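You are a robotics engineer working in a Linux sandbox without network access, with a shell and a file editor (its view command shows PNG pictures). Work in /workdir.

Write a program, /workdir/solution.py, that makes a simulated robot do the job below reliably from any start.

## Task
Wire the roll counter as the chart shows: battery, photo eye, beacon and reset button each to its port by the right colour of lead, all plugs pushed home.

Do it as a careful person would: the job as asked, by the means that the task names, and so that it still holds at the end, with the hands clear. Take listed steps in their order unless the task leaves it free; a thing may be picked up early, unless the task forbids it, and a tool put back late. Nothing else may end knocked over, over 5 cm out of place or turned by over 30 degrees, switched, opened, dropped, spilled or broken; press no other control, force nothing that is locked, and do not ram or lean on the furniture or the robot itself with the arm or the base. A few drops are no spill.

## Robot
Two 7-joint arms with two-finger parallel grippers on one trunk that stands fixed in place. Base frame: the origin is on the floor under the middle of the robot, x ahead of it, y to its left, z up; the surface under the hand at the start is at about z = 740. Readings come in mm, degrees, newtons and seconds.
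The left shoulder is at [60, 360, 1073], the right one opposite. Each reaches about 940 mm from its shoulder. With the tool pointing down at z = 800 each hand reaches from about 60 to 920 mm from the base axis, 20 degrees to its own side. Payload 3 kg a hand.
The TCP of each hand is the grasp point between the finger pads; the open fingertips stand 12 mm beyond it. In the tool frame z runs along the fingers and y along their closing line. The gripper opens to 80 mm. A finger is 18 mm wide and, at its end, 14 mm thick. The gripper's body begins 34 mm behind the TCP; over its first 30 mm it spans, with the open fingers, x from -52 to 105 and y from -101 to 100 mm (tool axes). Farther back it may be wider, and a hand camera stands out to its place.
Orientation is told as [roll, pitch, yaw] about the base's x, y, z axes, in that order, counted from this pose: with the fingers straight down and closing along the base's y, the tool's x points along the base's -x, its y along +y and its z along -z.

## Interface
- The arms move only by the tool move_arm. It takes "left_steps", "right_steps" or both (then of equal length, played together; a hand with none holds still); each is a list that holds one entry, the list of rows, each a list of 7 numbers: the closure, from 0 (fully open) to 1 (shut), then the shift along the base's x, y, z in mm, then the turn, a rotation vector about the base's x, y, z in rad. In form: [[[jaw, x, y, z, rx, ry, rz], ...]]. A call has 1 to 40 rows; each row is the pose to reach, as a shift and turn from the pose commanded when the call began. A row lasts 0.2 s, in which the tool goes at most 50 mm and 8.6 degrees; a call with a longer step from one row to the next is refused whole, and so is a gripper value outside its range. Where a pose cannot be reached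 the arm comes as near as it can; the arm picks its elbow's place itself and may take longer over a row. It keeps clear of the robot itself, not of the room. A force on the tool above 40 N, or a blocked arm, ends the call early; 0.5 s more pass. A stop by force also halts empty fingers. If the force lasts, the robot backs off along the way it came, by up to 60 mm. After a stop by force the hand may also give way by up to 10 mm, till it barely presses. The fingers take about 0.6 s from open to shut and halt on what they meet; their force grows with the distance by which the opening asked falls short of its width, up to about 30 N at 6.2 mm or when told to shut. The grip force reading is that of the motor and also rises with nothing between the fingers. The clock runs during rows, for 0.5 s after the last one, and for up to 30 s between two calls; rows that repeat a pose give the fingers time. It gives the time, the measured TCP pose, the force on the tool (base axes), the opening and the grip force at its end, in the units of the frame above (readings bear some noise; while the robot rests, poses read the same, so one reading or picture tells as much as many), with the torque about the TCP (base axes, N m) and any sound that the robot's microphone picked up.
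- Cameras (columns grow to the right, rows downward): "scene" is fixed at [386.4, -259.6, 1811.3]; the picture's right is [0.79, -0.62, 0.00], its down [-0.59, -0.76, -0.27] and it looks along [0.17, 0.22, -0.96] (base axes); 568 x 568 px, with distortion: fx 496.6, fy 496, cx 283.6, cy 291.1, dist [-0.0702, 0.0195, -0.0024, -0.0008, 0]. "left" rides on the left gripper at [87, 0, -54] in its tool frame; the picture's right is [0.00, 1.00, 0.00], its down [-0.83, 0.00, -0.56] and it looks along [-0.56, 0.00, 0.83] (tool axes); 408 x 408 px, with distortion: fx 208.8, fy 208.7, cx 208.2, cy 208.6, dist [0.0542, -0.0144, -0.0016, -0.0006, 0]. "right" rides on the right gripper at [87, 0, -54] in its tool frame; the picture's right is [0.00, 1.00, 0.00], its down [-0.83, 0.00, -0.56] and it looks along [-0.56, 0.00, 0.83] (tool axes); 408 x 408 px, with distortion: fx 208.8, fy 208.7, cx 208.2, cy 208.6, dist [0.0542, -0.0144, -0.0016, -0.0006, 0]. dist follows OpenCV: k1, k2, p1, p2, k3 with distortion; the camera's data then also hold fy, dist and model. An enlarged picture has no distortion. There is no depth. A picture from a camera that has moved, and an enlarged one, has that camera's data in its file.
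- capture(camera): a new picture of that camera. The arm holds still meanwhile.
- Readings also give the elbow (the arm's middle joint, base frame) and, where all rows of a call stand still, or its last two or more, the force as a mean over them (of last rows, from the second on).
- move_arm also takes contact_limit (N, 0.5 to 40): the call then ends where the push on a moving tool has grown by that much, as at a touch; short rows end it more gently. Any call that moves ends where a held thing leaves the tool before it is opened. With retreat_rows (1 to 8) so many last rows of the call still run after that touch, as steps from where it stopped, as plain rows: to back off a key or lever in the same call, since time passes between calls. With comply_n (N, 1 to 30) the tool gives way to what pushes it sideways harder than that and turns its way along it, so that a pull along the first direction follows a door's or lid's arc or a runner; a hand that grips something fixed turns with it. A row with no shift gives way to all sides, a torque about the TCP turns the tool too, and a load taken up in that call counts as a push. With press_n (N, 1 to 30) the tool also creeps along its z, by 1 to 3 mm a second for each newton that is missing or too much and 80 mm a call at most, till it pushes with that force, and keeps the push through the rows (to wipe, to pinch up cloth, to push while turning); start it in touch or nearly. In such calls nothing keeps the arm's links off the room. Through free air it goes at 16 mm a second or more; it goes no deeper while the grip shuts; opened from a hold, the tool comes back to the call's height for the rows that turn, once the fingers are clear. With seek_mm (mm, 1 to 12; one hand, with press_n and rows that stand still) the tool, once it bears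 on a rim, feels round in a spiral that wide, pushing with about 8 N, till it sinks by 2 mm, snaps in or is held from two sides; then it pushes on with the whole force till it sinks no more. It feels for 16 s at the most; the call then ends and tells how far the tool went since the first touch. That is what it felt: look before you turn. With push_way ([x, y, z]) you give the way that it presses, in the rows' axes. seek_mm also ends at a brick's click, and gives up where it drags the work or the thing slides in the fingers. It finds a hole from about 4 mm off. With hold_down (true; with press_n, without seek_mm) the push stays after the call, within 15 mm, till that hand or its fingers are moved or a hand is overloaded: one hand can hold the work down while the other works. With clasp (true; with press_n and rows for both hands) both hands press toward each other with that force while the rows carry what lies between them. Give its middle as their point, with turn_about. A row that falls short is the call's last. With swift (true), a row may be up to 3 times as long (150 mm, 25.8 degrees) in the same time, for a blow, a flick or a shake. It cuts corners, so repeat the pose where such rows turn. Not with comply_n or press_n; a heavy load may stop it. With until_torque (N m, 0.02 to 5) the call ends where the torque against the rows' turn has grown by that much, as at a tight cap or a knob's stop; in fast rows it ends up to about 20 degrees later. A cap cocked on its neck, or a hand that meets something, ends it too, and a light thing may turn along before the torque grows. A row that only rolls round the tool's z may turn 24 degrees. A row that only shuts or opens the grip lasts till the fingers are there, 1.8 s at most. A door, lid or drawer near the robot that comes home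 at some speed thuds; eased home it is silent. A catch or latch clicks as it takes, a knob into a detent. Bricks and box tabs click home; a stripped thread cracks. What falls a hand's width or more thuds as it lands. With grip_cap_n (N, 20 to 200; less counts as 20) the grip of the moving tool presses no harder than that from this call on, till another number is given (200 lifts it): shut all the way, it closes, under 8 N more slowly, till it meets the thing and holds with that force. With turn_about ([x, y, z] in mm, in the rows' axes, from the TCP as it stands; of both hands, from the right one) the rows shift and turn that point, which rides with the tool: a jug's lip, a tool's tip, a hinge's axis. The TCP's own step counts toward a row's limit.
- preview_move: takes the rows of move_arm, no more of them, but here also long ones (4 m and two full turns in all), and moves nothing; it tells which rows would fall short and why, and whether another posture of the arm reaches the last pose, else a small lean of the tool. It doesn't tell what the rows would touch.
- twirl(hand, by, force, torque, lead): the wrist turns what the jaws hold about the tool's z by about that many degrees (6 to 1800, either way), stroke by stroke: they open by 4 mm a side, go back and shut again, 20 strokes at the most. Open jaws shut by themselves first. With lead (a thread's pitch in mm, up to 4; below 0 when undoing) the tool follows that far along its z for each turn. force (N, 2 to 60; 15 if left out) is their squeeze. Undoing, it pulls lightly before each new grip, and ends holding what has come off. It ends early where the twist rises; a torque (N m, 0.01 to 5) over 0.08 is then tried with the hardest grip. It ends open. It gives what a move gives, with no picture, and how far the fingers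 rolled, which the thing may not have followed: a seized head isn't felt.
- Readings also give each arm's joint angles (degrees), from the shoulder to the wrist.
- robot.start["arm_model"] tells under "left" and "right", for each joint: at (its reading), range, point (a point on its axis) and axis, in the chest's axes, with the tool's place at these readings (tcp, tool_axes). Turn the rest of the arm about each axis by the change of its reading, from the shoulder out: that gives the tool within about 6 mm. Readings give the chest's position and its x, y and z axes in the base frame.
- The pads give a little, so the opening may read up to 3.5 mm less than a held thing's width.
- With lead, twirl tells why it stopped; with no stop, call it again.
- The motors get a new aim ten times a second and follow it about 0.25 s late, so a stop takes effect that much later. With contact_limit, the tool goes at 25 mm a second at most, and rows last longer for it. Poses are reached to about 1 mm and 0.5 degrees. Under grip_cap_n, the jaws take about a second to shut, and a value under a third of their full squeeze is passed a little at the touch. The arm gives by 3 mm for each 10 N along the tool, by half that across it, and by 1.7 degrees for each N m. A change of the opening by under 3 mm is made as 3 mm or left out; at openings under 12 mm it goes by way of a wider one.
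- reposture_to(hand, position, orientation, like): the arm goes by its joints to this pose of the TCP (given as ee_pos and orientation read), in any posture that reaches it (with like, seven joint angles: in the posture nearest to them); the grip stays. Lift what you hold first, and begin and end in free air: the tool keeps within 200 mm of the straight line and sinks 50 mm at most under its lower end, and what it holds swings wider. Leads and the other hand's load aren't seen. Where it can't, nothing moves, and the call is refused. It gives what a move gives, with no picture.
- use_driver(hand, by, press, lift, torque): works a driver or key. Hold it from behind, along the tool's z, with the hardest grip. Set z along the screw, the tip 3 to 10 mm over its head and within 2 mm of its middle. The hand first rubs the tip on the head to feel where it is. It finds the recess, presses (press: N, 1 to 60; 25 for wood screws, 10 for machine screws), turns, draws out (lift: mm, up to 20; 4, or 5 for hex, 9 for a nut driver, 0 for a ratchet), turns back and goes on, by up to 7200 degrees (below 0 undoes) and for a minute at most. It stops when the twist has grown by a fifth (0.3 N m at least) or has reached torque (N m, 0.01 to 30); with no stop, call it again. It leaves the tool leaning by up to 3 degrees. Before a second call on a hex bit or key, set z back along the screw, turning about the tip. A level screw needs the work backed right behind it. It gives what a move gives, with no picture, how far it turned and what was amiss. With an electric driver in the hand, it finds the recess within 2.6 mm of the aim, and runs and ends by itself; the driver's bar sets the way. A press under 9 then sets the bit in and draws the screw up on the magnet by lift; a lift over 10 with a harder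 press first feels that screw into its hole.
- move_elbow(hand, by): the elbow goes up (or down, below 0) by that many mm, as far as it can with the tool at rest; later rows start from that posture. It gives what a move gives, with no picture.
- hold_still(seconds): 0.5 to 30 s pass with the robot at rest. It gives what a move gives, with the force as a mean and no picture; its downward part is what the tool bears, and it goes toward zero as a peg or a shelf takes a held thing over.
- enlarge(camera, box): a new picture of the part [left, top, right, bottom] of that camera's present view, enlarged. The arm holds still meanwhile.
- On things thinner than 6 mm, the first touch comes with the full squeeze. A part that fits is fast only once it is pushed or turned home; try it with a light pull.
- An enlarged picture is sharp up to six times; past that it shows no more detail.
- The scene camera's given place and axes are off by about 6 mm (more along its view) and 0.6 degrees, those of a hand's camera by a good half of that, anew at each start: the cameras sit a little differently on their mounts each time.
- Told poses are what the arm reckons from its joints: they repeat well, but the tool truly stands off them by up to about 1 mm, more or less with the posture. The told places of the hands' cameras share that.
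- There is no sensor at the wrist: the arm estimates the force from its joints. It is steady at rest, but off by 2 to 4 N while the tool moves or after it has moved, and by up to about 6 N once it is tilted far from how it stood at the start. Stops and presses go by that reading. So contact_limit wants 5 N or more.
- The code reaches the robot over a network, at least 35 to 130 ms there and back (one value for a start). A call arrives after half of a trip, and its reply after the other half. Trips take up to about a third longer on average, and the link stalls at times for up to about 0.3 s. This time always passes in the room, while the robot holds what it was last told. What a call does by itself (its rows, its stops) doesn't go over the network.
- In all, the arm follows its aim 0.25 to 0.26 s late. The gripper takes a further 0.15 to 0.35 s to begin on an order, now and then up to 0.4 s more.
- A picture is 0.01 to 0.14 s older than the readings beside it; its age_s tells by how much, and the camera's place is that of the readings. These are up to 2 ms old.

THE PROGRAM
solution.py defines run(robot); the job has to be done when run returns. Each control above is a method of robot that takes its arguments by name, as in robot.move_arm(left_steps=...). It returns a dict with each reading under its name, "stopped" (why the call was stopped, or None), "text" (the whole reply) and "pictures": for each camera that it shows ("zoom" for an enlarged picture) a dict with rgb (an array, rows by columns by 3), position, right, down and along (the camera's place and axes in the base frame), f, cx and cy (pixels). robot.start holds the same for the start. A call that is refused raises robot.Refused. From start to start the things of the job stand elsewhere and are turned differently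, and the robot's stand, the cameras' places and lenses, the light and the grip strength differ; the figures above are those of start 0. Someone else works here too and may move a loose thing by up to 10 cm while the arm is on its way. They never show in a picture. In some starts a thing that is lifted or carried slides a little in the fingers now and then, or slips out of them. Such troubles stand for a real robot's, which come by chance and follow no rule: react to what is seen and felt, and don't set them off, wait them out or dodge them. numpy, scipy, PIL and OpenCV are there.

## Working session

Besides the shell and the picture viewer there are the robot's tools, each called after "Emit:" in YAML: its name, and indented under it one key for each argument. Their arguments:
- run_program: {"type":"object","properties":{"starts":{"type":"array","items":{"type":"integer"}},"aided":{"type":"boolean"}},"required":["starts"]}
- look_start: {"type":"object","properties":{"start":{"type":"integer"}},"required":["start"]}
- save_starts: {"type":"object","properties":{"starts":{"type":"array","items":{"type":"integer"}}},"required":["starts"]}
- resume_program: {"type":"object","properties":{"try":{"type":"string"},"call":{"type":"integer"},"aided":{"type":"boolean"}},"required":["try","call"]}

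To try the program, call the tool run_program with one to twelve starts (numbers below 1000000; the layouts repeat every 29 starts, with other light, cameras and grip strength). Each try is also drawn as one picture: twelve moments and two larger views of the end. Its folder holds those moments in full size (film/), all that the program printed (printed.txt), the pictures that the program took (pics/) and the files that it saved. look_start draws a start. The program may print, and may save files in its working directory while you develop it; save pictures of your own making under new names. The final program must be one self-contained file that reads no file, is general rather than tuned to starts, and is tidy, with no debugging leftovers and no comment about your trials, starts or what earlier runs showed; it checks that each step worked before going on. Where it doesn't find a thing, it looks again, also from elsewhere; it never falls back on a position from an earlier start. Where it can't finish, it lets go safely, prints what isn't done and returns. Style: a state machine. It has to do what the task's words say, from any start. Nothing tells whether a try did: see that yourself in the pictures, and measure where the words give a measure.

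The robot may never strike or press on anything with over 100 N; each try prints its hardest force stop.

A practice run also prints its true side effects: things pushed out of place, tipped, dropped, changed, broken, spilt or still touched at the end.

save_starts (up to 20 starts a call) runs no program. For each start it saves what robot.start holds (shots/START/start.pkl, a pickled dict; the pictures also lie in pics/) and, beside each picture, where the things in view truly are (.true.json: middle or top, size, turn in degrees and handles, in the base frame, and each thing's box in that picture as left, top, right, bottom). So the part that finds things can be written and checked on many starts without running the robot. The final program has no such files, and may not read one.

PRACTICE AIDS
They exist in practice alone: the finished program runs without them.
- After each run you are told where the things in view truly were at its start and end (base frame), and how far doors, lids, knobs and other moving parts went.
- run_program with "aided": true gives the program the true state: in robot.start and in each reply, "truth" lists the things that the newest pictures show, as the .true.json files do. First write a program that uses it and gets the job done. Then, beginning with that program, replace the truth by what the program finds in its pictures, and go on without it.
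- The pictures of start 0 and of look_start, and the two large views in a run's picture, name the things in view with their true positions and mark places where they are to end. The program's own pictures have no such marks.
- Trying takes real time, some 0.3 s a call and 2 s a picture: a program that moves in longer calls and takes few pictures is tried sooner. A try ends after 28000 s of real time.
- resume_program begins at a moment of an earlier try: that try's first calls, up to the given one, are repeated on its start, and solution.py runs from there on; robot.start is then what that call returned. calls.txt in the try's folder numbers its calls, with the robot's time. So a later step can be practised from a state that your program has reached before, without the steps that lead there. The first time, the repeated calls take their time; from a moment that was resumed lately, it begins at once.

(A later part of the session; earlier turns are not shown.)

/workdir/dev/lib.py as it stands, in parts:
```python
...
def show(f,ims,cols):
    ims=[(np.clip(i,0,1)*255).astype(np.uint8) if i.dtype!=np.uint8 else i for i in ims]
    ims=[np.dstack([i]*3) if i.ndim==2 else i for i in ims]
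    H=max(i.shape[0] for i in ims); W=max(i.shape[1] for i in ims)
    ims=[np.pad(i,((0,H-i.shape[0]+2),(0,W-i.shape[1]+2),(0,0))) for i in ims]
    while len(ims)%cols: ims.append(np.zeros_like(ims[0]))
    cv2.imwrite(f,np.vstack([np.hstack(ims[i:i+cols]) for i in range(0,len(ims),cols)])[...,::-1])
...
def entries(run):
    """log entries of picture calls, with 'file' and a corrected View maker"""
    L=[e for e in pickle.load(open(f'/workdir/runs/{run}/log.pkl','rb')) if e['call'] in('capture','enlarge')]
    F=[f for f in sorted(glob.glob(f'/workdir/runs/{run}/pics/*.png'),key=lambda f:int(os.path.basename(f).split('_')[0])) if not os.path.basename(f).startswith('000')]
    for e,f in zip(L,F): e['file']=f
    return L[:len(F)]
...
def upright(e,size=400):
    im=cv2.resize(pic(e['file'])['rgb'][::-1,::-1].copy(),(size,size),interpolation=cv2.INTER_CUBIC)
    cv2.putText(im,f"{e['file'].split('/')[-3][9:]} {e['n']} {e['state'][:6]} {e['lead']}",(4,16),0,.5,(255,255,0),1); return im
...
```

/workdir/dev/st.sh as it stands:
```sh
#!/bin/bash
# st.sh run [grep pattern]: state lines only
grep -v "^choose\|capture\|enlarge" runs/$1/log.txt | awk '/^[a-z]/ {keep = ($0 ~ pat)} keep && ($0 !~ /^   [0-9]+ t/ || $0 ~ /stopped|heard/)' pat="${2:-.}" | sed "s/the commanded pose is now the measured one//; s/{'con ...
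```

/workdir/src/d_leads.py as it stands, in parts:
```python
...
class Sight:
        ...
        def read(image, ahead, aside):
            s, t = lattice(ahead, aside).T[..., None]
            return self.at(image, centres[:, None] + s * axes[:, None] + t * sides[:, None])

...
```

Emit:
run_program:
  starts: [59,60,62,63,65,66,67,68,73,76,77,82]
  aided: true

```text
start 59: the program ran to its end; ended at 389 s after 293 calls; force stops 0; side effects: none; picture: runs/012_start59/film.png
truly, at the start (base frame, mm): blue lead middle [712.0, -456.0, 743.0]; blue plug middle [821.0, -500.0, 747.0], turned -122.0 degrees; blue plug middle [798.0, -537.0, 747.0], turned -122.0 degrees; red lead middle [740.0, 186.0, 743.0]; red plug middle [845.0, 192.0, 747.0], turned -80.0 degrees; red plug middle [853.0, 148.0, 747.0], turned -80.0 degrees; green lead middle [820.0, -449.0, 747.0]; green plug middle [916.0, -375.0, 747.0], turned -53.0 degrees; green plug middle [942.0, -410.0, 747.0], turned -53.0 degrees; yellow lead middle [696.0, 355.0, 743.0]; yellow plug middle [814.0, 351.0, 747.0], turned -103.0 degrees; yellow plug middle [804.0, 308.0, 747.0], turned -103.0 degrees
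truly, at the end (base frame, mm): blue lead middle [625.0, -133.0, 769.0]; blue plug middle [696.0, -33.0, 780.0], turned -89.0 degrees; blue plug middle [697.0, -243.0, 780.0], turned -91.0 degrees; red lead middle [616.0, 25.0, 760.0]; red plug middle [695.0, -77.0, 780.0], turned -90.0 degrees; red plug middle [695.0, 125.0, 780.0], turned -89.0 degrees; green lead middle [608.0, -225.0, 771.0]; green plug middle [705.0, -325.0, 780.0], turned -90.0 degrees; green plug middle [702.0, -122.0, 780.0], turned -90.0 degrees; yellow lead middle [613.0, -61.0, 765.0]; yellow plug middle [697.0, -167.0, 780.0], turned -90.0 degrees; yellow plug middle [696.0, 43.0, 780.0], turned -89.0 degrees
sDspci sDspci spci spci sDsDspci sDspci sDspcii spci vvvvvvvv 8 t 388.9

start 60: the program ran to its end; ended at 437 s after 307 calls; force stops 0; side effects: none; picture: runs/012_start60/film.png
truly, at the start (base frame, mm): blue lead middle [802.0, -288.0, 743.0]; blue plug middle [893.0, -213.0, 747.0], turned -62.0 degrees; blue plug middle [914.0, -252.0, 747.0], turned -62.0 degrees; red lead middle [751.0, 394.0, 743.0]; red plug middle [857.0, 434.0, 747.0], turned -75.0 degrees; red plug middle [868.0, 392.0, 747.0], turned -75.0 degrees; green lead middle [606.0, -149.0, 743.0]; green plug middle [721.0, -201.0, 747.0], turned -125.0 degrees; green plug middle [696.0, -237.0, 747.0], turned -125.0 degrees; yellow lead middle [586.0, 493.0, 743.0]; yellow plug middle [673.0, 572.0, 747.0], turned -59.0 degrees; yellow plug middle [696.0, 535.0, 747.0], turned -59.0 degrees
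truly, at the end (base frame, mm): blue lead middle [612.0, 79.0, 770.0]; blue plug middle [696.0, -43.0, 780.0], turned -90.0 degrees; blue plug middle [697.0, 167.0, 780.0], turned -90.0 degrees; red lead middle [614.0, 222.0, 761.0]; red plug middle [694.0, 123.0, 780.0], turned -91.0 degrees; red plug middle [695.0, 325.0, 780.0], turned -89.0 degrees; green lead middle [614.0, -21.0, 766.0]; green plug middle [705.0, -125.0, 780.0], turned -90.0 degrees; green plug middle [705.0, 78.0, 780.0], turned -90.0 degrees; yellow lead middle [609.0, 139.0, 768.0]; yellow plug middle [696.0, 33.0, 780.0], turned -91.0 degrees; yellow plug middle [696.0, 243.0, 780.0], turned -89.0 degrees
spci sDsDsDsUci spci sDspci sDspci spci sDspci spcii spcii vvvvvvvv 8 t 437.2

start 62: the program ran to its end; ended at 431 s after 303 calls; force stops 0; side effects: none; picture: runs/012_start62/film.png
truly, at the start (base frame, mm): blue lead middle [558.0, -489.0, 743.0]; blue plug middle [674.0, -464.0, 747.0], turned -89.0 degrees; blue plug middle [674.0, -508.0, 747.0], turned -89.0 degrees; red lead middle [787.0, 254.0, 743.0]; red plug middle [896.0, 214.0, 747.0], turned -121.0 degrees; red plug middle [873.0, 177.0, 747.0], turned -121.0 degrees; green lead middle [585.0, -361.0, 743.0]; green plug middle [709.0, -341.0, 747.0], turned -91.0 degrees; green plug middle [708.0, -385.0, 747.0], turned -91.0 degrees; yellow lead middle [782.0, 315.0, 743.0]; yellow plug middle [873.0, 314.0, 747.0], turned -66.0 degrees; yellow plug middle [890.0, 274.0, 747.0], turned -66.0 degrees
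truly, at the end (base frame, mm): blue lead middle [610.0, -87.0, 770.0]; blue plug middle [697.0, -193.0, 780.0], turned -90.0 degrees; blue plug middle [697.0, 18.0, 780.0], turned -90.0 degrees; red lead middle [616.0, 68.0, 769.0]; red plug middle [695.0, -27.0, 780.0], turned -90.0 degrees; red plug middle [695.0, 174.0, 780.0], turned -89.0 degrees; green lead middle [612.0, -172.0, 765.0]; green plug middle [705.0, -275.0, 780.0], turned -90.0 degrees; green plug middle [705.0, -72.0, 780.0], turned -90.0 degrees; yellow lead middle [609.0, -7.0, 768.0]; yellow plug middle [697.0, -117.0, 780.0], turned -90.0 degrees; yellow plug middle [697.0, 93.0, 780.0], turned -90.0 degrees
sDspci spci spci sDspsDspci spci sDsDspci sDspcii spci vvvvvvvv 8 t 431.3

start 63: the program ran to its end; ended at 332 s after 251 calls; force stops 0; side effects: none; picture: runs/012_start63/film.png
truly, at the start (base frame, mm): blue lead middle [768.0, -454.0, 743.0]; blue plug middle [879.0, -415.0, 747.0], turned -82.0 degrees; blue plug middle [886.0, -458.0, 747.0], turned -82.0 degrees; red lead middle [605.0, 276.0, 743.0]; red plug middle [699.0, 344.0, 747.0], turned -65.0 degrees; red plug middle [717.0, 304.0, 747.0], turned -65.0 degrees; green lead middle [668.0, -300.0, 743.0]; green plug middle [793.0, -287.0, 747.0], turned -94.0 degrees; green plug middle [789.0, -331.0, 747.0], turned -94.0 degrees; yellow lead middle [715.0, 429.0, 743.0]; yellow plug middle [829.0, 396.0, 747.0], turned -117.0 degrees; yellow plug middle [809.0, 357.0, 747.0], turned -117.0 degrees
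truly, at the end (base frame, mm): blue lead middle [610.0, -37.0, 769.0]; blue plug middle [697.0, -143.0, 780.0], turned -90.0 degrees; blue plug middle [697.0, 67.0, 780.0], turned -90.0 degrees; red lead middle [614.0, 120.0, 765.0]; red plug middle [695.0, 23.0, 780.0], turned -90.0 degrees; red plug middle [695.0, 225.0, 780.0], turned -90.0 degrees; green lead middle [607.0, -125.0, 770.0]; green plug middle [705.0, -225.0, 780.0], turned -90.0 degrees; green plug middle [705.0, -22.0, 780.0], turned -90.0 degrees; yellow lead middle [600.0, 47.0, 768.0]; yellow plug middle [697.0, -67.0, 780.0], turned -90.0 degrees; yellow plug middle [697.0, 143.0, 780.0], turned -90.0 degrees
sDspci sDspci spci spci spci spci sDspci spci vvvvvvvv 8 t 332.0

start 65: the program ran to its end; ended at 371 s after 275 calls; force stops 0; side effects: none; picture: runs/012_start65/film.png
truly, at the start (base frame, mm): blue lead middle [700.0, -374.0, 743.0]; blue plug middle [814.0, -406.0, 747.0], turned -117.0 degrees; blue plug middle [794.0, -446.0, 747.0], turned -117.0 degrees; red lead middle [771.0, 278.0, 743.0]; red plug middle [871.0, 283.0, 747.0], turned -74.0 degrees; red plug middle [883.0, 241.0, 747.0], turned -74.0 degrees; green lead middle [567.0, -332.0, 744.0]; green plug middle [690.0, -305.0, 747.0], turned -88.0 degrees; green plug middle [691.0, -350.0, 748.0], turned -87.0 degrees; yellow lead middle [602.0, 379.0, 743.0]; yellow plug middle [708.0, 431.0, 747.0], turned -75.0 degrees; yellow plug middle [720.0, 389.0, 747.0], turned -75.0 degrees
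truly, at the end (base frame, mm): blue lead middle [609.0, -37.0, 769.0]; blue plug middle [697.0, -143.0, 780.0], turned -90.0 degrees; blue plug middle [697.0, 68.0, 780.0], turned -90.0 degrees; red lead middle [616.0, 119.0, 767.0]; red plug middle [695.0, 23.0, 780.0], turned -90.0 degrees; red plug middle [695.0, 225.0, 780.0], turned -89.0 degrees; green lead middle [609.0, -123.0, 769.0]; green plug middle [705.0, -225.0, 780.0], turned -90.0 degrees; green plug middle [705.0, -22.0, 780.0], turned -90.0 degrees; yellow lead middle [603.0, 44.0, 769.0]; yellow plug middle [697.0, -67.0, 780.0], turned -90.0 degrees; yellow plug middle [696.0, 143.0, 780.0], turned -90.0 degrees
sDspci sDspci spci sDspci spci sDspci sDspci spci vvvvvvvv 8 t 371.3

start 66: the program ran to its end; ended at 409 s after 294 calls; force stops 0; side effects: none; picture: runs/012_start66/film.png
truly, at the start (base frame, mm): blue lead middle [702.0, -533.0, 743.0]; blue plug middle [821.0, -525.0, 747.0], turned -98.0 degrees; blue plug middle [814.0, -569.0, 747.0], turned -98.0 degrees; red lead middle [566.0, 297.0, 743.0]; red plug middle [675.0, 257.0, 747.0], turned -121.0 degrees; red plug middle [653.0, 220.0, 747.0], turned -121.0 degrees; green lead middle [691.0, -445.0, 743.0]; green plug middle [806.0, -396.0, 747.0], turned -76.0 degrees; green plug middle [817.0, -438.0, 747.0], turned -77.0 degrees; yellow lead middle [685.0, 379.0, 743.0]; yellow plug middle [803.0, 376.0, 747.0], turned -102.0 degrees; yellow plug middle [794.0, 333.0, 747.0], turned -102.0 degrees
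truly, at the end (base frame, mm): blue lead middle [612.0, -137.0, 767.0]; blue plug middle [697.0, -243.0, 780.0], turned -90.0 degrees; blue plug middle [697.0, -33.0, 780.0], turned -90.0 degrees; red lead middle [614.0, 23.0, 761.0]; red plug middle [695.0, -77.0, 780.0], turned -90.0 degrees; red plug middle [695.0, 125.0, 780.0], turned -89.0 degrees; green lead middle [612.0, -222.0, 766.0]; green plug middle [705.0, -325.0, 780.0], turned -90.0 degrees; green plug middle [705.0, -122.0, 780.0], turned -90.0 degrees; yellow lead middle [610.0, -61.0, 767.0]; yellow plug middle [697.0, -167.0, 780.0], turned -91.0 degrees; yellow plug middle [696.0, 43.0, 780.0], turned -90.0 degrees
spci sDspci spci spci spci spspsDsUci spci sDspcii spcii vvvvvvvv 8 t 408.6

start 67: the program ran to its end; ended at 351 s after 257 calls; force stops 0; side effects: none; picture: runs/012_start67/film.png
truly, at the start (base frame, mm): blue lead middle [791.0, -485.0, 743.0]; blue plug middle [877.0, -403.0, 747.0], turned -57.0 degrees; blue plug middle [900.0, -440.0, 747.0], turned -57.0 degrees; red lead middle [723.0, 308.0, 743.0]; red plug middle [835.0, 338.0, 747.0], turned -86.0 degrees; red plug middle [838.0, 294.0, 747.0], turned -86.0 degrees; green lead middle [791.0, -266.0, 743.0]; green plug middle [908.0, -240.0, 747.0], turned -120.0 degrees; green plug middle [886.0, -278.0, 747.0], turned -120.0 degrees; yellow lead middle [794.0, 392.0, 743.0]; yellow plug middle [912.0, 392.0, 747.0], turned -79.0 degrees
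truly, at the end (base frame, mm): blue lead middle [608.0, -38.0, 770.0]; blue plug middle [697.0, -143.0, 780.0], turned -90.0 degrees; blue plug middle [697.0, 68.0, 780.0], turned -90.0 degrees; red lead middle [614.0, 123.0, 761.0]; red plug middle [695.0, 23.0, 780.0], turned -90.0 degrees; red plug middle [695.0, 225.0, 780.0], turned -90.0 degrees; green lead middle [615.0, -118.0, 766.0]; green plug middle [703.0, -225.0, 780.0], turned -90.0 degrees; green plug middle [705.0, -22.0, 780.0], turned -90.0 degrees; yellow lead middle [609.0, 40.0, 768.0]; yellow plug middle [697.0, -67.0, 780.0], turned -91.0 degrees; yellow plug middle [697.0, 143.0, 780.0], turned -89.0 degrees
sDspci spci spci sDspci spci spci sDspci vspcii vvvvvvvv 8 t 350.9

start 68: the program ran to its end; ended at 404 s after 299 calls; force stops 0; side effects: none; picture: runs/012_start68/film.png
truly, at the start (base frame, mm): blue lead middle [754.0, -509.0, 743.0]; blue plug middle [845.0, -433.0, 747.0], turned -61.0 degrees; blue plug middle [866.0, -471.0, 747.0], turned -61.0 degrees; red lead middle [646.0, 302.0, 743.0]; red plug middle [752.0, 349.0, 747.0], turned -77.0 degrees; red plug middle [762.0, 307.0, 747.0], turned -77.0 degrees; green lead middle [605.0, -272.0, 743.0]; green plug middle [724.0, -315.0, 747.0], turned -120.0 degrees; green plug middle [702.0, -353.0, 747.0], turned -120.0 degrees; yellow lead middle [761.0, 374.0, 743.0]; yellow plug middle [840.0, 359.0, 747.0], turned -66.0 degrees; yellow plug middle [857.0, 319.0, 747.0], turned -66.0 degrees
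truly, at the end (base frame, mm): blue lead middle [609.0, -37.0, 768.0]; blue plug middle [696.0, -142.0, 780.0], turned -91.0 degrees; blue plug middle [696.0, 68.0, 780.0], turned -90.0 degrees; red lead middle [613.0, 123.0, 762.0]; red plug middle [695.0, 23.0, 780.0], turned -91.0 degrees; red plug middle [695.0, 225.0, 780.0], turned -90.0 degrees; green lead middle [612.0, -122.0, 765.0]; green plug middle [705.0, -225.0, 780.0], turned -90.0 degrees; green plug middle [705.0, -22.0, 780.0], turned -90.0 degrees; yellow lead middle [620.0, 39.0, 766.0]; yellow plug middle [696.0, -67.0, 780.0], turned -91.0 degrees; yellow plug middle [697.0, 143.0, 780.0], turned -90.0 degrees
sDspci spcii spci sDsDUci sDspci spci spci sDspci spcii vvvvvvvv 8 t 404.4

start 73: the program ran to its end; ended at 436 s after 325 calls; force stops 0; side effects: none; picture: runs/012_start73/film.png
truly, at the start (base frame, mm): blue lead middle [770.0, -466.0, 744.0]; blue plug middle [889.0, -449.0, 747.0], turned -93.0 degrees; blue plug middle [882.0, -492.0, 747.0], turned -91.0 degrees; red lead middle [593.0, 277.0, 743.0]; red plug middle [703.0, 241.0, 747.0], turned -119.0 degrees; red plug middle [682.0, 203.0, 747.0], turned -119.0 degrees; green lead middle [749.0, -427.0, 744.0]; green plug middle [860.0, -365.0, 747.0], turned -70.0 degrees; green plug middle [873.0, -407.0, 747.0], turned -71.0 degrees; yellow lead middle [802.0, 222.0, 743.0]; yellow plug middle [884.0, 304.0, 747.0], turned -54.0 degrees; yellow plug middle [910.0, 269.0, 747.0], turned -54.0 degrees
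truly, at the end (base frame, mm): blue lead middle [609.0, -138.0, 770.0]; blue plug middle [697.0, -243.0, 780.0], turned -90.0 degrees; red lead middle [614.0, 20.0, 764.0]; red plug middle [695.0, -77.0, 780.0], turned -90.0 degrees; red plug middle [695.0, 125.0, 780.0], turned -89.0 degrees; green lead middle [608.0, -224.0, 772.0]; green plug middle [705.0, -122.0, 780.0], turned 90.0 degrees; green plug middle [705.0, -325.0, 780.0], turned 90.0 degrees; yellow lead middle [600.0, -52.0, 769.0]; yellow plug middle [696.0, -167.0, 780.0], turned -91.0 degrees; yellow plug middle [697.0, 43.0, 780.0], turned -90.0 degrees
spci spci sDspci sDspci spci spci sDsDsDsDsDsDsDspcii spci vvvvvvvv 8 t 436.3

start 76: the program ran to its end; ended at 353 s after 265 calls; force stops 1, the hardest at 40 N; side effects: none; picture: runs/012_start76/film.png
truly, at the start (base frame, mm): blue lead middle [651.0, -547.0, 743.0]; blue plug middle [768.0, -526.0, 747.0], turned -91.0 degrees; blue plug middle [767.0, -570.0, 747.0], turned -91.0 degrees; red lead middle [670.0, 227.0, 743.0]; red plug middle [785.0, 237.0, 747.0], turned -96.0 degrees; red plug middle [781.0, 194.0, 747.0], turned -96.0 degrees; green lead middle [779.0, -367.0, 743.0]; green plug middle [883.0, -312.0, 747.0], turned -113.0 degrees; green plug middle [866.0, -352.0, 747.0], turned -113.0 degrees; yellow lead middle [792.0, 267.0, 743.0]; yellow plug middle [866.0, 233.0, 747.0], turned -79.0 degrees; yellow plug middle [874.0, 190.0, 747.0], turned -79.0 degrees
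truly, at the end (base frame, mm): blue lead middle [627.0, -133.0, 767.0]; blue plug middle [697.0, -32.0, 780.0], turned -90.0 degrees; blue plug middle [697.0, -243.0, 780.0], turned -90.0 degrees; red lead middle [613.0, 24.0, 761.0]; red plug middle [695.0, -77.0, 780.0], turned -91.0 degrees; red plug middle [695.0, 125.0, 780.0], turned -89.0 degrees; green lead middle [619.0, -225.0, 767.0]; green plug middle [705.0, -325.0, 780.0], turned -90.0 degrees; green plug middle [705.0, -122.0, 780.0], turned -90.0 degrees; yellow lead middle [621.0, -59.0, 765.0]; yellow plug middle [696.0, -167.0, 779.0], turned -90.0 degrees; yellow plug middle [696.0, 43.0, 780.0], turned -89.0 degrees
sDspci spci spci spci spspspci spci sDspcii spci vvvvvvvv 8 t 353.3

start 77: the program ran to its end; ended at 507 s after 375 calls; force stops 1, the hardest at 40 N; side effects: none; picture: runs/012_start77/film.png
truly, at the start (base frame, mm): blue lead middle [764.0, -320.0, 743.0]; blue plug middle [865.0, -259.0, 747.0], turned -70.0 degrees; blue plug middle [880.0, -300.0, 747.0], turned -70.0 degrees; red lead middle [777.0, 318.0, 743.0]; red plug middle [893.0, 314.0, 747.0], turned -103.0 degrees; red plug middle [883.0, 271.0, 747.0], turned -103.0 degrees; green lead middle [684.0, -393.0, 744.0]; green plug middle [781.0, -314.0, 747.0], turned -56.0 degrees; green plug middle [799.0, -347.0, 747.0], turned -59.0 degrees; yellow lead middle [709.0, 454.0, 743.0]; yellow plug middle [825.0, 474.0, 747.0], turned -91.0 degrees; yellow plug middle [824.0, 430.0, 747.0], turned -91.0 degrees
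truly, at the end (base frame, mm): blue lead middle [611.0, -37.0, 768.0]; blue plug middle [697.0, -143.0, 780.0], turned -90.0 degrees; blue plug middle [697.0, 67.0, 780.0], turned -90.0 degrees; red lead middle [614.0, 118.0, 765.0]; red plug middle [695.0, 23.0, 779.0], turned -90.0 degrees; red plug middle [695.0, 224.0, 780.0], turned -88.0 degrees; green lead middle [757.0, -545.0, 744.0]; green plug middle [876.0, -532.0, 747.0], turned -89.0 degrees; green plug middle [871.0, -505.0, 747.0], turned -60.0 degrees; yellow lead middle [600.0, 47.0, 768.0]; yellow plug middle [697.0, -67.0, 780.0], turned -91.0 degrees; yellow plug middle [696.0, 143.0, 780.0], turned -90.0 degrees
Not done: the green lead is not home in the reset button socket.
Not done: the green lead is not home in the RESET socket.
spci sDspci spci sDspci spci sDspci sDsDsDsDsDsDsDsDsDsDsDsDsDsDvvvvvv 6 t 507.3

start 82: the program ran to its end; ended at 351 s after 259 calls; force stops 0; side effects: none; picture: runs/012_start82/film.png
truly, at the start (base frame, mm): blue lead middle [629.0, -430.0, 743.0]; blue plug middle [745.0, -412.0, 747.0], turned -92.0 degrees; blue plug middle [744.0, -456.0, 747.0], turned -92.0 degrees; red lead middle [771.0, 275.0, 743.0]; red plug middle [865.0, 292.0, 747.0], turned -62.0 degrees; red plug middle [886.0, 254.0, 747.0], turned -62.0 degrees; green lead middle [754.0, -287.0, 743.0]; green plug middle [881.0, -304.0, 747.0], turned -125.0 degrees; green plug middle [856.0, -340.0, 747.0], turned -125.0 degrees; yellow lead middle [701.0, 388.0, 743.0]; yellow plug middle [786.0, 471.0, 747.0], turned -56.0 degrees; yellow plug middle [810.0, 434.0, 747.0], turned -56.0 degrees
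truly, at the end (base frame, mm): blue lead middle [611.0, -37.0, 767.0]; blue plug middle [696.0, -142.0, 780.0], turned -91.0 degrees; blue plug middle [697.0, 68.0, 780.0], turned -90.0 degrees; red lead middle [616.0, 122.0, 761.0]; red plug middle [695.0, 23.0, 780.0], turned -90.0 degrees; red plug middle [694.0, 225.0, 780.0], turned -89.0 degrees; green lead middle [614.0, -118.0, 766.0]; green plug middle [705.0, -225.0, 780.0], turned -90.0 degrees; green plug middle [705.0, -22.0, 780.0], turned -90.0 degrees; yellow lead middle [611.0, 40.0, 766.0]; yellow plug middle [696.0, -67.0, 780.0], turned -91.0 degrees; yellow plug middle [697.0, 143.0, 780.0], turned -90.0 degrees
sDspci spci sDspci sDspci spci spci sDspci spci vvvvvvvv 8 t 350.8
```

```bash
cd /workdir; for r in 59 67; do grep -A9 "^aim green" runs/012_start$r/log.txt | grep -v "enlarge\|capture\|^choose\|^survey" | sed "s/the commanded pose is now the measured one//; s/stopped in row//; s/([a-z]* hand)//; s/  */ /g" | cut -c1-230; grep "gap" runs/012_start$r/log.txt | tr -d '\n'; echo; done
```

```text
aim green reset button t308.7 truth (-59 -233 38 y1 t91) (-85 -371 8 y-35 t90)
 231 t309.5 r 1r [ -67.8 -233.2 45. 25.3 -0.4] F [-1.8, -1.1, 0.3] w 13.0 g 33.0 
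 held pitch 0.8 centre [ 9. 0.4 -8.6]
insert green reset button t309.5 truth (-59 -233 38 y0 t90) (-85 -371 8 y-35 t90)
 233 t310.7 r 3r [ -59.9 -224.6 48.3 24.6 0.3] F [-2.1, -2.4, -0.2] w 13.0 g 33.1 
 234 t312.2 r 5r [ -43.4 -225.2 48.4 24.5 0. ] F [-3.9, -2.8, 0.0] w 13.0 g 33.1 {'press_n': 24} 
 235 t313.8 r 5r [ -28.7 -225.2 48.7 24.3 0. ] F [-9.8, -3.8, 0.5] w 13.0 g 32.8 {'press_n': 30} 
 236 t315.8 r 7r [ -65.7 -232.3 43.7 24.8 0. ] F [0.3, 0.0, 1.4] w 13.0 g 32.9 
aim green reset button t315.8 truth (-57 -232 36 y0 t90) (-85 -371 8 y-34 t90)
 237 t316.5 r 1r [ -65.6 -232.2 43.8 24.8 0. ] F [0.3, -0.1, 1.4] w 13.0 g 32.8 
 held pitch 0.4 centre [ 9. 0.5 -8.3]
insert green reset button t316.5 truth (-57 -232 36 y0 t90) (-85 -371 8 y-34 t90)
 239 t317.8 r 3r [ -59.7 -225.4 48.7 24.6 0.3] F [-2.0, -1.9, -1.6] w 13.0 g 32.9 
 240 t324.0 r 5r [ -23.1 -225.1 49.3 23.2 -0.1] F [-5.3, 0.0, 0.8] w 13.0 g 33.2 {'press_n': 24, 'seek_mm': 5} 5 : it sank and bears again, or is held from two sides; the right tool went since the first touch: [19.0, 0.2, 0.5] hea
 241 t325.2 r 2r [ -23.1 -225.2 49.3 23.2 -0.1] F [-3.3, -0.3, 0.8] w 23.9 g 0.0 
 242 t326.5 r 3r [ -22.8 -224.7 149.6 23.2 -0.1] F [-0.5, -0.4, -0.1] w 23.9 g 0.0 
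--
aim green RESET t341.5 truth (-15 -225 41 y0 t89) (-59 -30 37 y-1 t90)
 255 t342.2 r 1r [-67.7 -30.4 44.3 24.9 -0.3] F [-0.3, 0.2, 0.5] w 13.0 g 32.5 
 held pitch 0.5 centre [ 9. 1.1 -9.3]
insert green RESET t342.2 truth (-15 -225 41 y0 t89) (-59 -30 36 y-1 t90)
 257 t343.6 r 3r [-59.9 -22.5 49.4 24.5 0.1] F [-1.0, -0.5, -0.4] w 13.0 g 32.8 
 258 t345.1 r 5r [-41.3 -22.5 49. 24.4 0.1] F [-7.2, -2.0, 0.0] w 13.0 g 33.2 {'press_n': 24} 
 259 t346.7 r 5r [-25.5 -22.3 49.3 24.3 0. ] F [-11.4, -3.9, 1.7] w 13.0 g 32.7 {'press_n': 30} 
 260 t348.9 r 2r [-25.5 -22.3 49.3 24.3 0. ] F [-2.3, -1.1, 0.5] w 23.9 g 0.0 
 261 t350.0 r 3r [-22.6 -23.1 149.7 24.3 -0.1] F [-0.8, -0.9, -0.4] w 23.9 g 0.1 
   gap red battery -0.0   gap red 12 V -0.0   gap yellow photo eye 1.25   gap yellow SENSOR -0.25   gap blue beacon 0.25   gap blue LAMP 1.75   gap green reset button 0.25   gap green RESET 3.25
aim green reset button t261.9 truth (-59 -233 35 y1 t90) (-41 -440 7 y-71 t90)
 192 t262.6 r 1r [ -67.7 -233.3 43.9 24.7 0.6] F [0.1, -0.4, -0.9] w 12.6 g 35.0 
 held pitch 0.3 centre [ 9. 0.1 -9.1]
insert green reset button t262.6 truth (-59 -233 35 y1 t90) (-41 -440 7 y-71 t90)
 194 t263.9 r 3r [ -59.8 -224.9 48.9 24.6 -0.2] F [-1.3, -1.3, 0.9] w 12.6 g 35.0 
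 195 t265.4 r 5r [ -42.3 -225. 49.1 24.5 -0.1] F [-4.9, -1.0, -0.4] w 12.6 g 35.1 {'press_n': 24} 
 196 t267.0 r 5r [ -25.5 -224.8 49.1 24.4 -0.1] F [-9.9, -3.2, -0.4] w 12.6 g 35.3 {'press_n': 30} 
 197 t268.7 r 2r [ -25.5 -224.8 49.1 24.5 -0.1] F [-0.9, -2.4, -1.4] w 23.6 g 0.0 
 198 t269.9 r 3r [ -23. -225.3 150.2 24.7 -0. ] F [-1.7, -1.5, 0.1] w 23.6 g 0.2 
--
aim green RESET t294.9 truth (-17 -225 40 y0 t90) (-58 -31 35 y0 t90)
 214 t295.6 r 1r [-68. -31.1 43.4 25.1 -0. ] F [-2.5, -1.9, 0.3] w 12.4 g 34.7 
 held pitch 0.0 centre [ 9. 0. -9.]
insert green RESET t295.6 truth (-17 -225 40 y0 t90) (-58 -31 34 y0 t90)
 216 t296.8 r 3r [-60.8 -22.1 48.8 25.1 0.4] F [-2.4, -1.2, -1.7] w 12.4 g 34.7 
 217 t298.4 r 5r [-38.7 -22.6 48.5 25. 0.3] F [-4.4, -4.0, -0.8] w 12.4 g 35.5 {'press_n': 24} 
 218 t299.9 r 5r [-26.2 -22.2 49. 24.6 0.3] F [-13.7, -3.8, 1.7] w 12.6 g 35.0 {'press_n': 30} 
 219 t302.3 r 8r [-63.8 -30.6 43.7 25.8 -0. ] F [-2.0, -1.4, 0.1] w 12.4 g 35.0 
aim green RESET t302.3 truth (-17 -225 40 y0 t90) (-54 -31 34 y0 t91)
 220 t303.1 r 1r [-63.7 -30.4 43.9 25.8 -0. ] F [-1.4, -1.6, 0.1] w 12.4 g 35.1 
 held pitch 0.0 centre [ 9. 0. -9.]
insert green RESET t303.1 truth (-17 -225 40 y0 t90) (-54 -31 35 y0 t91)
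 222 t304.3 r 3r [-59.8 -23.1 49.1 25.5 -0.2] F [-0.9, -2.7, 0.0] w 12.4 g 34.6 
 223 t309.6 r 5r [-23.6 -22.3 49.7 22.4 -0.1] F [-2.8, -0.8, -1.6] w 12.4 g 35.1 {'press_n': 24, 'seek_mm': 5} 5 : it sank and bears again, or is held from two sides; the right tool went since the first touch: [18.7, 0.2, 1.0] hea
 224 t310.8 r 2r [-23.6 -22.3 49.7 22.4 -0.1] F [-2.0, -0.8, -0.7] w 24.4 g 0.0 
 225 t312.1 r 3r [-23.3 -22. 149.8 22.3 -0.4] F [-0.9, -1.5, -1.4] w 24.4 g 0.1 
   gap green reset button 1.5   gap red battery -1.0   gap red 12 V 0.25   gap yellow photo eye -0.5   gap yellow SENSOR -0.0   gap blue beacon -0.5   gap blue LAMP -0.5   gap green reset button 2.0   gap green RESET -0.0
```

```bash
cd /workdir && dev/st.sh 012_start77 "green" 150 | head -50
```

```text
survey green reset button t233.1  (80 -382 7 y-4 t87) (82 -361 7 y23 t90)
shift_lead green reset button t236.7  (80 -382 7 y-4 t87) (82 -361 7 y23 t90)
 seen [82. -382.8] y-4 [82.8 -360.8] y23 316
 take [35.7 -380.3 13.3 0. 9.7] open 23 thick 5.0
survey green reset button t249.7  (105 -406 7 y-4 t86) (107 -385 7 y24 t90)
shift_lead green reset button t252.3  (105 -406 7 y-4 t86) (107 -385 7 y24 t90)
 seen [107. -406.1] y-4 [107.9 -384.8] y25 323
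 take [52.9 -404.2 13.3 0. 0.1] open 23 thick 5.0
survey green reset button t265.6  (130 -437 7 y-11 t87) (135 -417 7 y14 t90)
shift_lead green reset button t268.2  (130 -437 7 y-11 t87) (135 -417 7 y14 t90)
 seen [132.6 -438.3] y-10 [136.9 -417.1] y16 318
 take [85.7 -429.4 13.3 0. -1. ] open 23 thick 5.0
survey green reset button t281.7  (130 -488 7 y-13 t87) (135 -468 7 y14 t90)
shift_lead green reset button t285.8  (130 -488 7 y-13 t87) (135 -468 7 y14 t90)
 seen [132.5 -488.8] y-13 [136.9 -467.1] y15 329
 take [86. -479.2 13.3 0. -2.2] open 23 thick 5.0
survey green reset button t299.2  (155 -515 7 y-15 t86) (160 -494 7 y13 t90)
shift_lead green reset button t303.4  (155 -515 7 y-15 t86) (160 -494 7 y13 t90)
 seen [157.7 -516.1] y-14 [161.6 -494.1] y14 319
 take [100.9 -503.8 13.3 0. 0.8] open 23 thick 5.0
survey green reset button t317.5  (131 -511 7 y-10 t87) (136 -491 7 y15 t90)
shift_lead green reset button t321.7  (131 -511 7 y-10 t87) (136 -491 7 y15 t90)
 seen [134.5 -513.1] y-9 [137.3 -491.4] y16 335
 take [75.8 -505.2 13.3 0. 2.4] open 23 thick 5.0
survey green reset button t335.9  (101 -529 7 y-27 t87) (111 -510 7 y-3 t90)
shift_lead green reset button t342.1  (101 -529 7 y-27 t87) (111 -510 7 y-3 t90)
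 seen [103. -530.] y-26 [112.3 -510.5] y-3 250
 take [46. -504.9 13.3 0. -10.3] open 23 thick 5.0
survey green reset button t354.8  (81 -523 7 y-18 t87) (87 -503 7 y4 t90)
shift_lead green reset button t357.4  (81 -523 7 y-18 t87) (87 -503 7 y4 t90)
 seen [83.2 -524.1] y-18 [89.2 -503.8] y5 310
 take [-101. -485. 13.3 0. 68.7] open 23 thick 5.0
survey green reset button t372.0  (17 -521 7 y-24 t87) (23 -495 7 y5 t90)
shift_lead green reset button t375.3  (17 -521 7 y-24 t87) (23 -495 7 y5 t90)
 seen [19. -522.8] y-24 [24.8 -496. ] y6 314
 take [-23.8 -503.6 13.3 0. -13.8] open 23 thick 5.0
survey green reset button t389.1  (95 -533 7 y-8 t86) (94 -510 7 y23 t90)
shift_lead green reset button t391.8  (95 -533 7 y-8 t86) (94 -510 7 y23 t90)
 seen [98.4 -535.3] y-7 [96.2 -511. ] y24 335
 take [46. -531.2 13.3 0. 2.2] open 23 thick 5.0
survey green reset button t405.3  (145 -538 7 y-9 t86) (146 -515 7 y19 t90)
shift_lead green reset button t409.5  (145 -538 7 y-9 t86) (146 -515 7 y19 t90)
 seen [148.8 -539.6] y-8 [147.9 -516.3] y20 329
 take [106.3 -533.7 13.3 0. 0. ] open 23 thick 5.0
survey green reset button t423.7  (113 -532 7 y-35 t85) (122 -512 7 y-2 t90)
shift_lead green reset button t426.6  (113 -532 7 y-35 t85) (122 -512 7 y-2 t90)
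 seen [116.3 -533.6] y-36 [124. -512.] y-2 309
 take [-59.7 -464.6 13.3 0. 67.4] open 23 thick 5.0
survey green reset button t440.9  (48 -522 7 y-28 t85) (54 -499 7 y7 t90)
shift_lead green reset button t444.4  (48 -522 7 y-28 t85) (54 -499 7 y7 t90)
```

```bash
cd /workdir && cat > dev/pv.py <<'EOF'
# pv.py run lead state [call] [max] : pictures the program took
exec(open('dev/lib.py').read())
run,lead,state=sys.argv[1:4]; call=sys.argv[4] if len(sys.argv)>4 else 'enlarge'; n=int(sys.argv[5]) if len(sys.argv)>5 else 8
lo=int(sys.argv[6]) if len(sys.argv)>6 else 0
E=[e for e in entries(run) if e['lead']==lead and e['state'] in state.split(',') and e['call']==call and e['n']>=lo][:n]
show('view/a.png',[upright(e,360) for e in E],min(len(E),4))
EOF
python3 dev/pv.py 012_start77 green survey enlarge 4; cp view/a.png view/b.png; python3 dev/pv.py 012_start73 green survey enlarge 8; python3 -c "
import cv2,numpy as np
cv2.imwrite('/workdir/view/a.png',np.vstack([cv2.imread('/workdir/view/b.png'),cv2.imread('/workdir/view/a.png')]))"; grep -h "^   gap" runs/012*/log.txt | awk '{print $NF}' | sort -n | uniq -c | tr -d '\n'
```

```text
      1 -2.75      2 -2.0      1 -1.75      3 -1.5      6 -1.25      9 -1.0      6 -0.75      8 -0.5      8 -0.25     11 -0.0     12 0.25      7 0.5      8 0.75      5 1.0      1 1.25      2 1.5      1 1.75      1 2.0      2 2.5      1 3.25
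```

View /workdir/view/a.png

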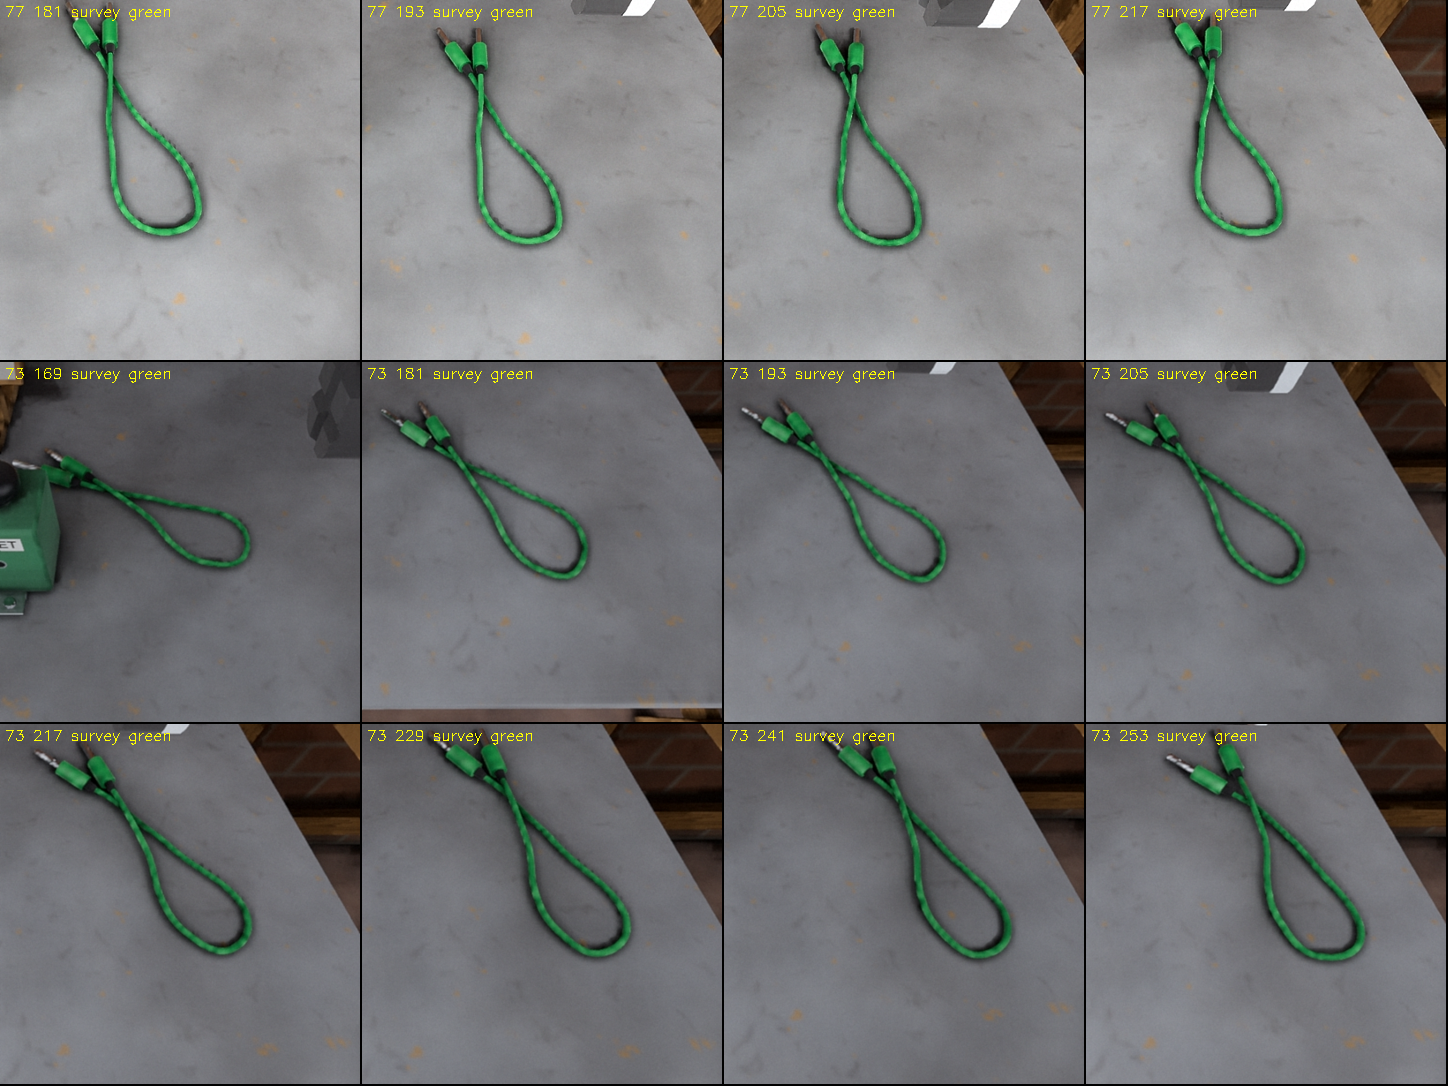

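```bash
cd /workdir && cat dev/shifts.py; python3 dev/shifts.py 012 | grep -v "^77\|^73" | cut -c1-190 | head -70
```

```text
import re,sys,glob
for run in sorted(glob.glob(f'runs/{sys.argv[1]}*')):
    L=open(run+'/log.txt').read().split('\n')
    idx=[i for i,l in enumerate(L) if re.match('[a-z]',l)]
    for a,b in zip(idx,idx[1:]):
        if not L[a].startswith('shift_lead'): continue
        body=L[a:b]; tk=[l for l in body if l.startswith('   take')]
        if not tk: continue
        f=lambda l:' '.join('%.0f'%float(x) for x in re.search(r'\[(.*?)\]',l).group(1).split()[:2]+re.search(r'\[(.*?)\]',l).group(1).split()[4:])
        mv=[l for l in body if re.match(r'   \d+ t',l)]
        held=any(1<float(re.search(r' w ([\d.]+)',l).group(1))<16 for l in mv)
        nx=[L[i] for i in idx if i>b][:2]; tr=lambda l:''.join('(%s %s %s%s)'%(x,y,w,'' if int(z)<9 and int(z)>0 else ' z'+z) for x,y,z,w in re.findall(r'\((-?\d+) (-?\d+) (-?\d+) y(-?\d+)',l) if not 36<int(z)<43)
        print(run[-2:],L[a].split()[1][:3],'A' if L[a].split()[2] in('12','LAMP','SENSOR','RESET') else '-','plug' if '14.0' in tk[0][-6:] else 'cord',tr(L[a]),'|',f(tk[0]),'>',f(mv[-1]) if held else 'MISS','|',tr(nx[0]),nx[1].split()[0][:5] if len(nx)>1 else '')
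59 red - cord (136 291 10)(144 247 10) | -48 297 -72 > -188 440 -96 | (-19 378 -13)(-40 312 -12) pick
59 red A plug (-33 427 48 z12) | -31 429 48 > -32 405 48 | (-31 401 47) pick
59 blu - plug (110 -400 -32)(87 -437 -32) | 111 -399 -32 > 111 -425 -32 | (109 -424 -37)(86 -442 -32) shift
59 blu - cord (109 -424 -37)(86 -442 -32) | 70 -393 7 > 120 -393 7 | (168 -394 0)(132 -471 -17) pick
59 blu A plug (-71 -262 -60) | -71 -262 -24 > -97 -312 -4 | (-93 -312 -61) pick
59 gre - cord (229 -262 46)(262 -304 41) | 97 -394 -19 > -8 -475 -19 | (110 -337 47)(164 -409 38) pick
60 red A cord (-63 461 64 z13) | -104 399 49 > -54 374 28 | (-0 423 47 z14) shift
60 red A cord (-0 423 47 z14) | -44 380 34 > -69 431 34 | (-39 480 66) shift
60 red A cord (-39 480 66) | -70 426 53 > -20 376 33 | (27 415 39 z15) unplu
60 yel - cord (60 422 5)(53 402 21) | 6 387 21 > 80 387 21 | (94 443 20)(126 404 21) pick
60 yel A plug (-55 341 43) | -57 343 68 > -57 393 68 | (-55 388 62) pick
60 blu A cord (-43 -343 -40) | -137 -273 -29 > -188 -371 21 | (-130 -394 -57) pick
62 red - cord (187 263 -31)(164 226 -31) | 9 345 -112 > -188 440 -108 | (-7 381 -29)(-41 317 -31) pick
62 yel A plug (-175 413 131) | -175 413 -48 > -125 390 -48 | (-122 389 121) pick
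62 yel A cord (-122 389 121) | -101 335 80 > -126 310 60 | (-116 365 98) pick
62 blu A cord (-43 -350 -44) | -117 -285 -27 > -117 -334 -27 | (-46 -379 -56) shift
62 blu A plug (-46 -379 -56) | -45 -378 88 > -45 -403 108 | (-42 -400 -63) pick
62 gre - cord (-11 -346 -8)(-11 -362 -3) | -95 -329 -15 > -121 -304 -15 | (-31 -322 -11)(-15 -361 -5) pick
63 red - cord (-9 344 25)(9 303 25) | -165 282 29 > -188 405 -10 | (-27 359 -14)(-49 302 -20) pick
63 red A plug (-22 428 41) | -24 428 42 > -24 453 42 | (-24 453 44) pick
63 gre - cord (72 -287 -5)(68 -331 -5) | -118 -313 -58 > -188 -440 -28 | (-60 -305 32)(-12 -383 25) pick
65 red - cord (161 282 16)(173 240 16) | -15 306 83 > -188 439 67 | (-21 376 -7)(-42 308 -1) pick
65 red A plug (-6 413 49) | -4 413 76 > 71 414 56 | (71 402 43) pick
65 yel A plug (-54 328 42) | -53 329 78 > -53 378 58 | (-55 371 56) pick
65 blu A cord (-88 -312 -44 z11) | -126 -270 -45 > -101 -344 -45 | (-60 -381 -50) pick
65 gre - cord (-30 -306 2)(-27 -322 7) | -114 -305 -2 > -138 -280 -2 | (-54 -280 1)(-28 -321 6) pick
66 red A plug (-25 455 44 z11) | -22 458 45 > -23 408 45 | (-24 398 36) pick
66 blu A cord (-60 -351 -44) | -108 -304 -45 > -107 -329 -25 | (-53 -359 -42) unplu
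66 gre - cord (88 -298 13)(98 -341 11) | -58 -382 8 > -128 -439 15 | (-3 -330 23)(22 -377 19) pick
67 red - cord (127 337 4)(130 293 4) | -55 329 13 > -188 405 -1 | (-19 336 -17)(-46 300 -20) pick
67 yel A plug (-54 347 45) | -55 346 71 > -55 396 71 | (-56 392 62) pick
67 gre - cord (189 -236 -30)(167 -274 -30) | 11 -295 79 > -188 -440 95 | (-36 -329 -13)(-41 -374 -11) pick
68 red - cord (40 349 13)(51 307 13) | -123 318 22 > -188 405 -2 | (-23 374 -11)(-38 313 -17) pick
68 yel A plug (-31 334 79) | -30 334 79 > -80 383 59 | (-82 377 107) shift
68 yel A plug (-1 330 70) | -1 330 -109 > -25 405 -130 | (-28 390 97) pick
68 gre - cord (8 -310 -30)(-14 -348 -30) | -137 -291 -20 > -188 -336 0 | (-37 -300 -6)(-53 -348 -9) pick
76 red - cord (77 337 -6)(73 294 -6) | -111 355 42 > -188 440 26 | (-9 385 -21)(-50 315 -26) pick
76 gre - cord (164 -209 -23)(146 -248 -23) | 11 -304 79 > -158 -440 88 | (-16 -328 -18)(-23 -370 -15) pick
82 red - cord (155 291 28)(176 253 28) | -18 296 -91 > -157 510 -128 | (-7 408 -15)(-16 370 -6) pick
82 yel - cord (72 469 15)(74 441 15) | 35 431 17 > 35 407 17 | (72 469 14)(74 418 16) pick
82 yel A plug (-50 333 40) | -49 334 76 > -49 384 56 | (-50 382 56) pick
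82 gre - cord (163 -299 -35)(139 -335 -35) | -36 -294 95 > -188 -440 128 | (-32 -320 4)(-15 -390 -2) pick
```

```bash
cd /workdir && cat > dev/first.py <<'EOF'
import re,sys,glob,collections
out=collections.defaultdict(list)
for run in sorted(glob.glob(f'runs/{sys.argv[1]}*')):
    L=[l for l in open(run+'/log.txt').read().split('\n') if re.match('[a-z]',l) and not l.startswith('choose')]
    tr=lambda l:[tuple(map(int,t)) for t in re.findall(r'\((-?\d+) (-?\d+) (-?\d+) y(-?\d+)',l)]
    for i,l in enumerate(L[:-2]):
        if l.startswith('insert') and l.split()[2] not in('12','LAMP','SENSOR','RESET') and L[i+1].startswith('survey'):
            d=[t for t in tr(L[i+2]) if not 36<t[2]<43]
            out[l.split()[1]].append(run[-3:].strip('t')+':'+''.join('(%d %d %d%s)'%(x,abs(y),w*(1 if y>0 else -1),'' if 0<z<9 else ' z%d'%z) for x,y,z,w in d)+L[i+2][0].replace('p','').replace('s','!'))
for k,v in out.items(): print(k,' '.join(v))
EOF
python3 dev/first.py 012; python3 dev/pv.py 012_start63 red survey enlarge 3; cp view/a.png view/b.png; python3 dev/pv.py 012_start60 red survey enlarge 4 40; cp view/a.png view/c.png; python3 dev/pv.py 012_start66 blue survey,pick enlarge 4 160; python3 -c "
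import cv2,numpy as np
I=[cv2.imread('/workdir/view/%s.png'%c) for c in 'bca']; W=max(i.shape[1] for i in I)
cv2.imwrite('/workdir/view/a.png',np.vstack([np.pad(i,((0,0),(0,W-i.shape[1]),(0,0))) for i in I]))"
```

```text
red 59:(-33 427 48 z12)! 60:(-63 461 64 z13)! 60:(-23 420 46 z9) 62:(-48 420 42) 63:(-22 428 41)! 65:(-6 413 49)! 66:(-25 455 44 z11)! 67:(-47 409 40) 68:(-52 397 39) 73:(0 367 18) 76:(-41 407 39) 77:(-54 449 48)! 82:(-13 388 46)
yellow 59:(-74 360 52) 60:(-55 341 43)! 62:(-175 413 131)! 63:(-79 348 53) 65:(-54 328 42)! 66:(-72 361 50) 67:(-54 347 45)! 68:(-31 334 79)! 68:(-1 330 70)! 73:(-56 347 49)! 76:(-51 407 109) 77:(-62 351 48)! 82:(-50 333 40)!
blue 59:(-71 262 60)! 60:(-43 343 40)! 62:(-43 350 44)! 63:(-52 359 49) 65:(-88 312 44 z11)! 66:(-60 351 44) 66:(-30 368 47 z11) 67:(-74 357 51) 68:(-59 362 53) 73:(-41 332 38) 76:(-95 276 73) 77:(-3 366 41 z12)! 82:(-43 338 39)
green 59:(-85 371 34) 60:(-57 393 35) 62:(-64 383 36) 63:(-64 427 44) 65:(-67 411 43) 66:(-66 411 45) 68:(-62 411 43) 73:(-52 412 -151) 76:(-25 433 83) 82:(-24 420 51)
```

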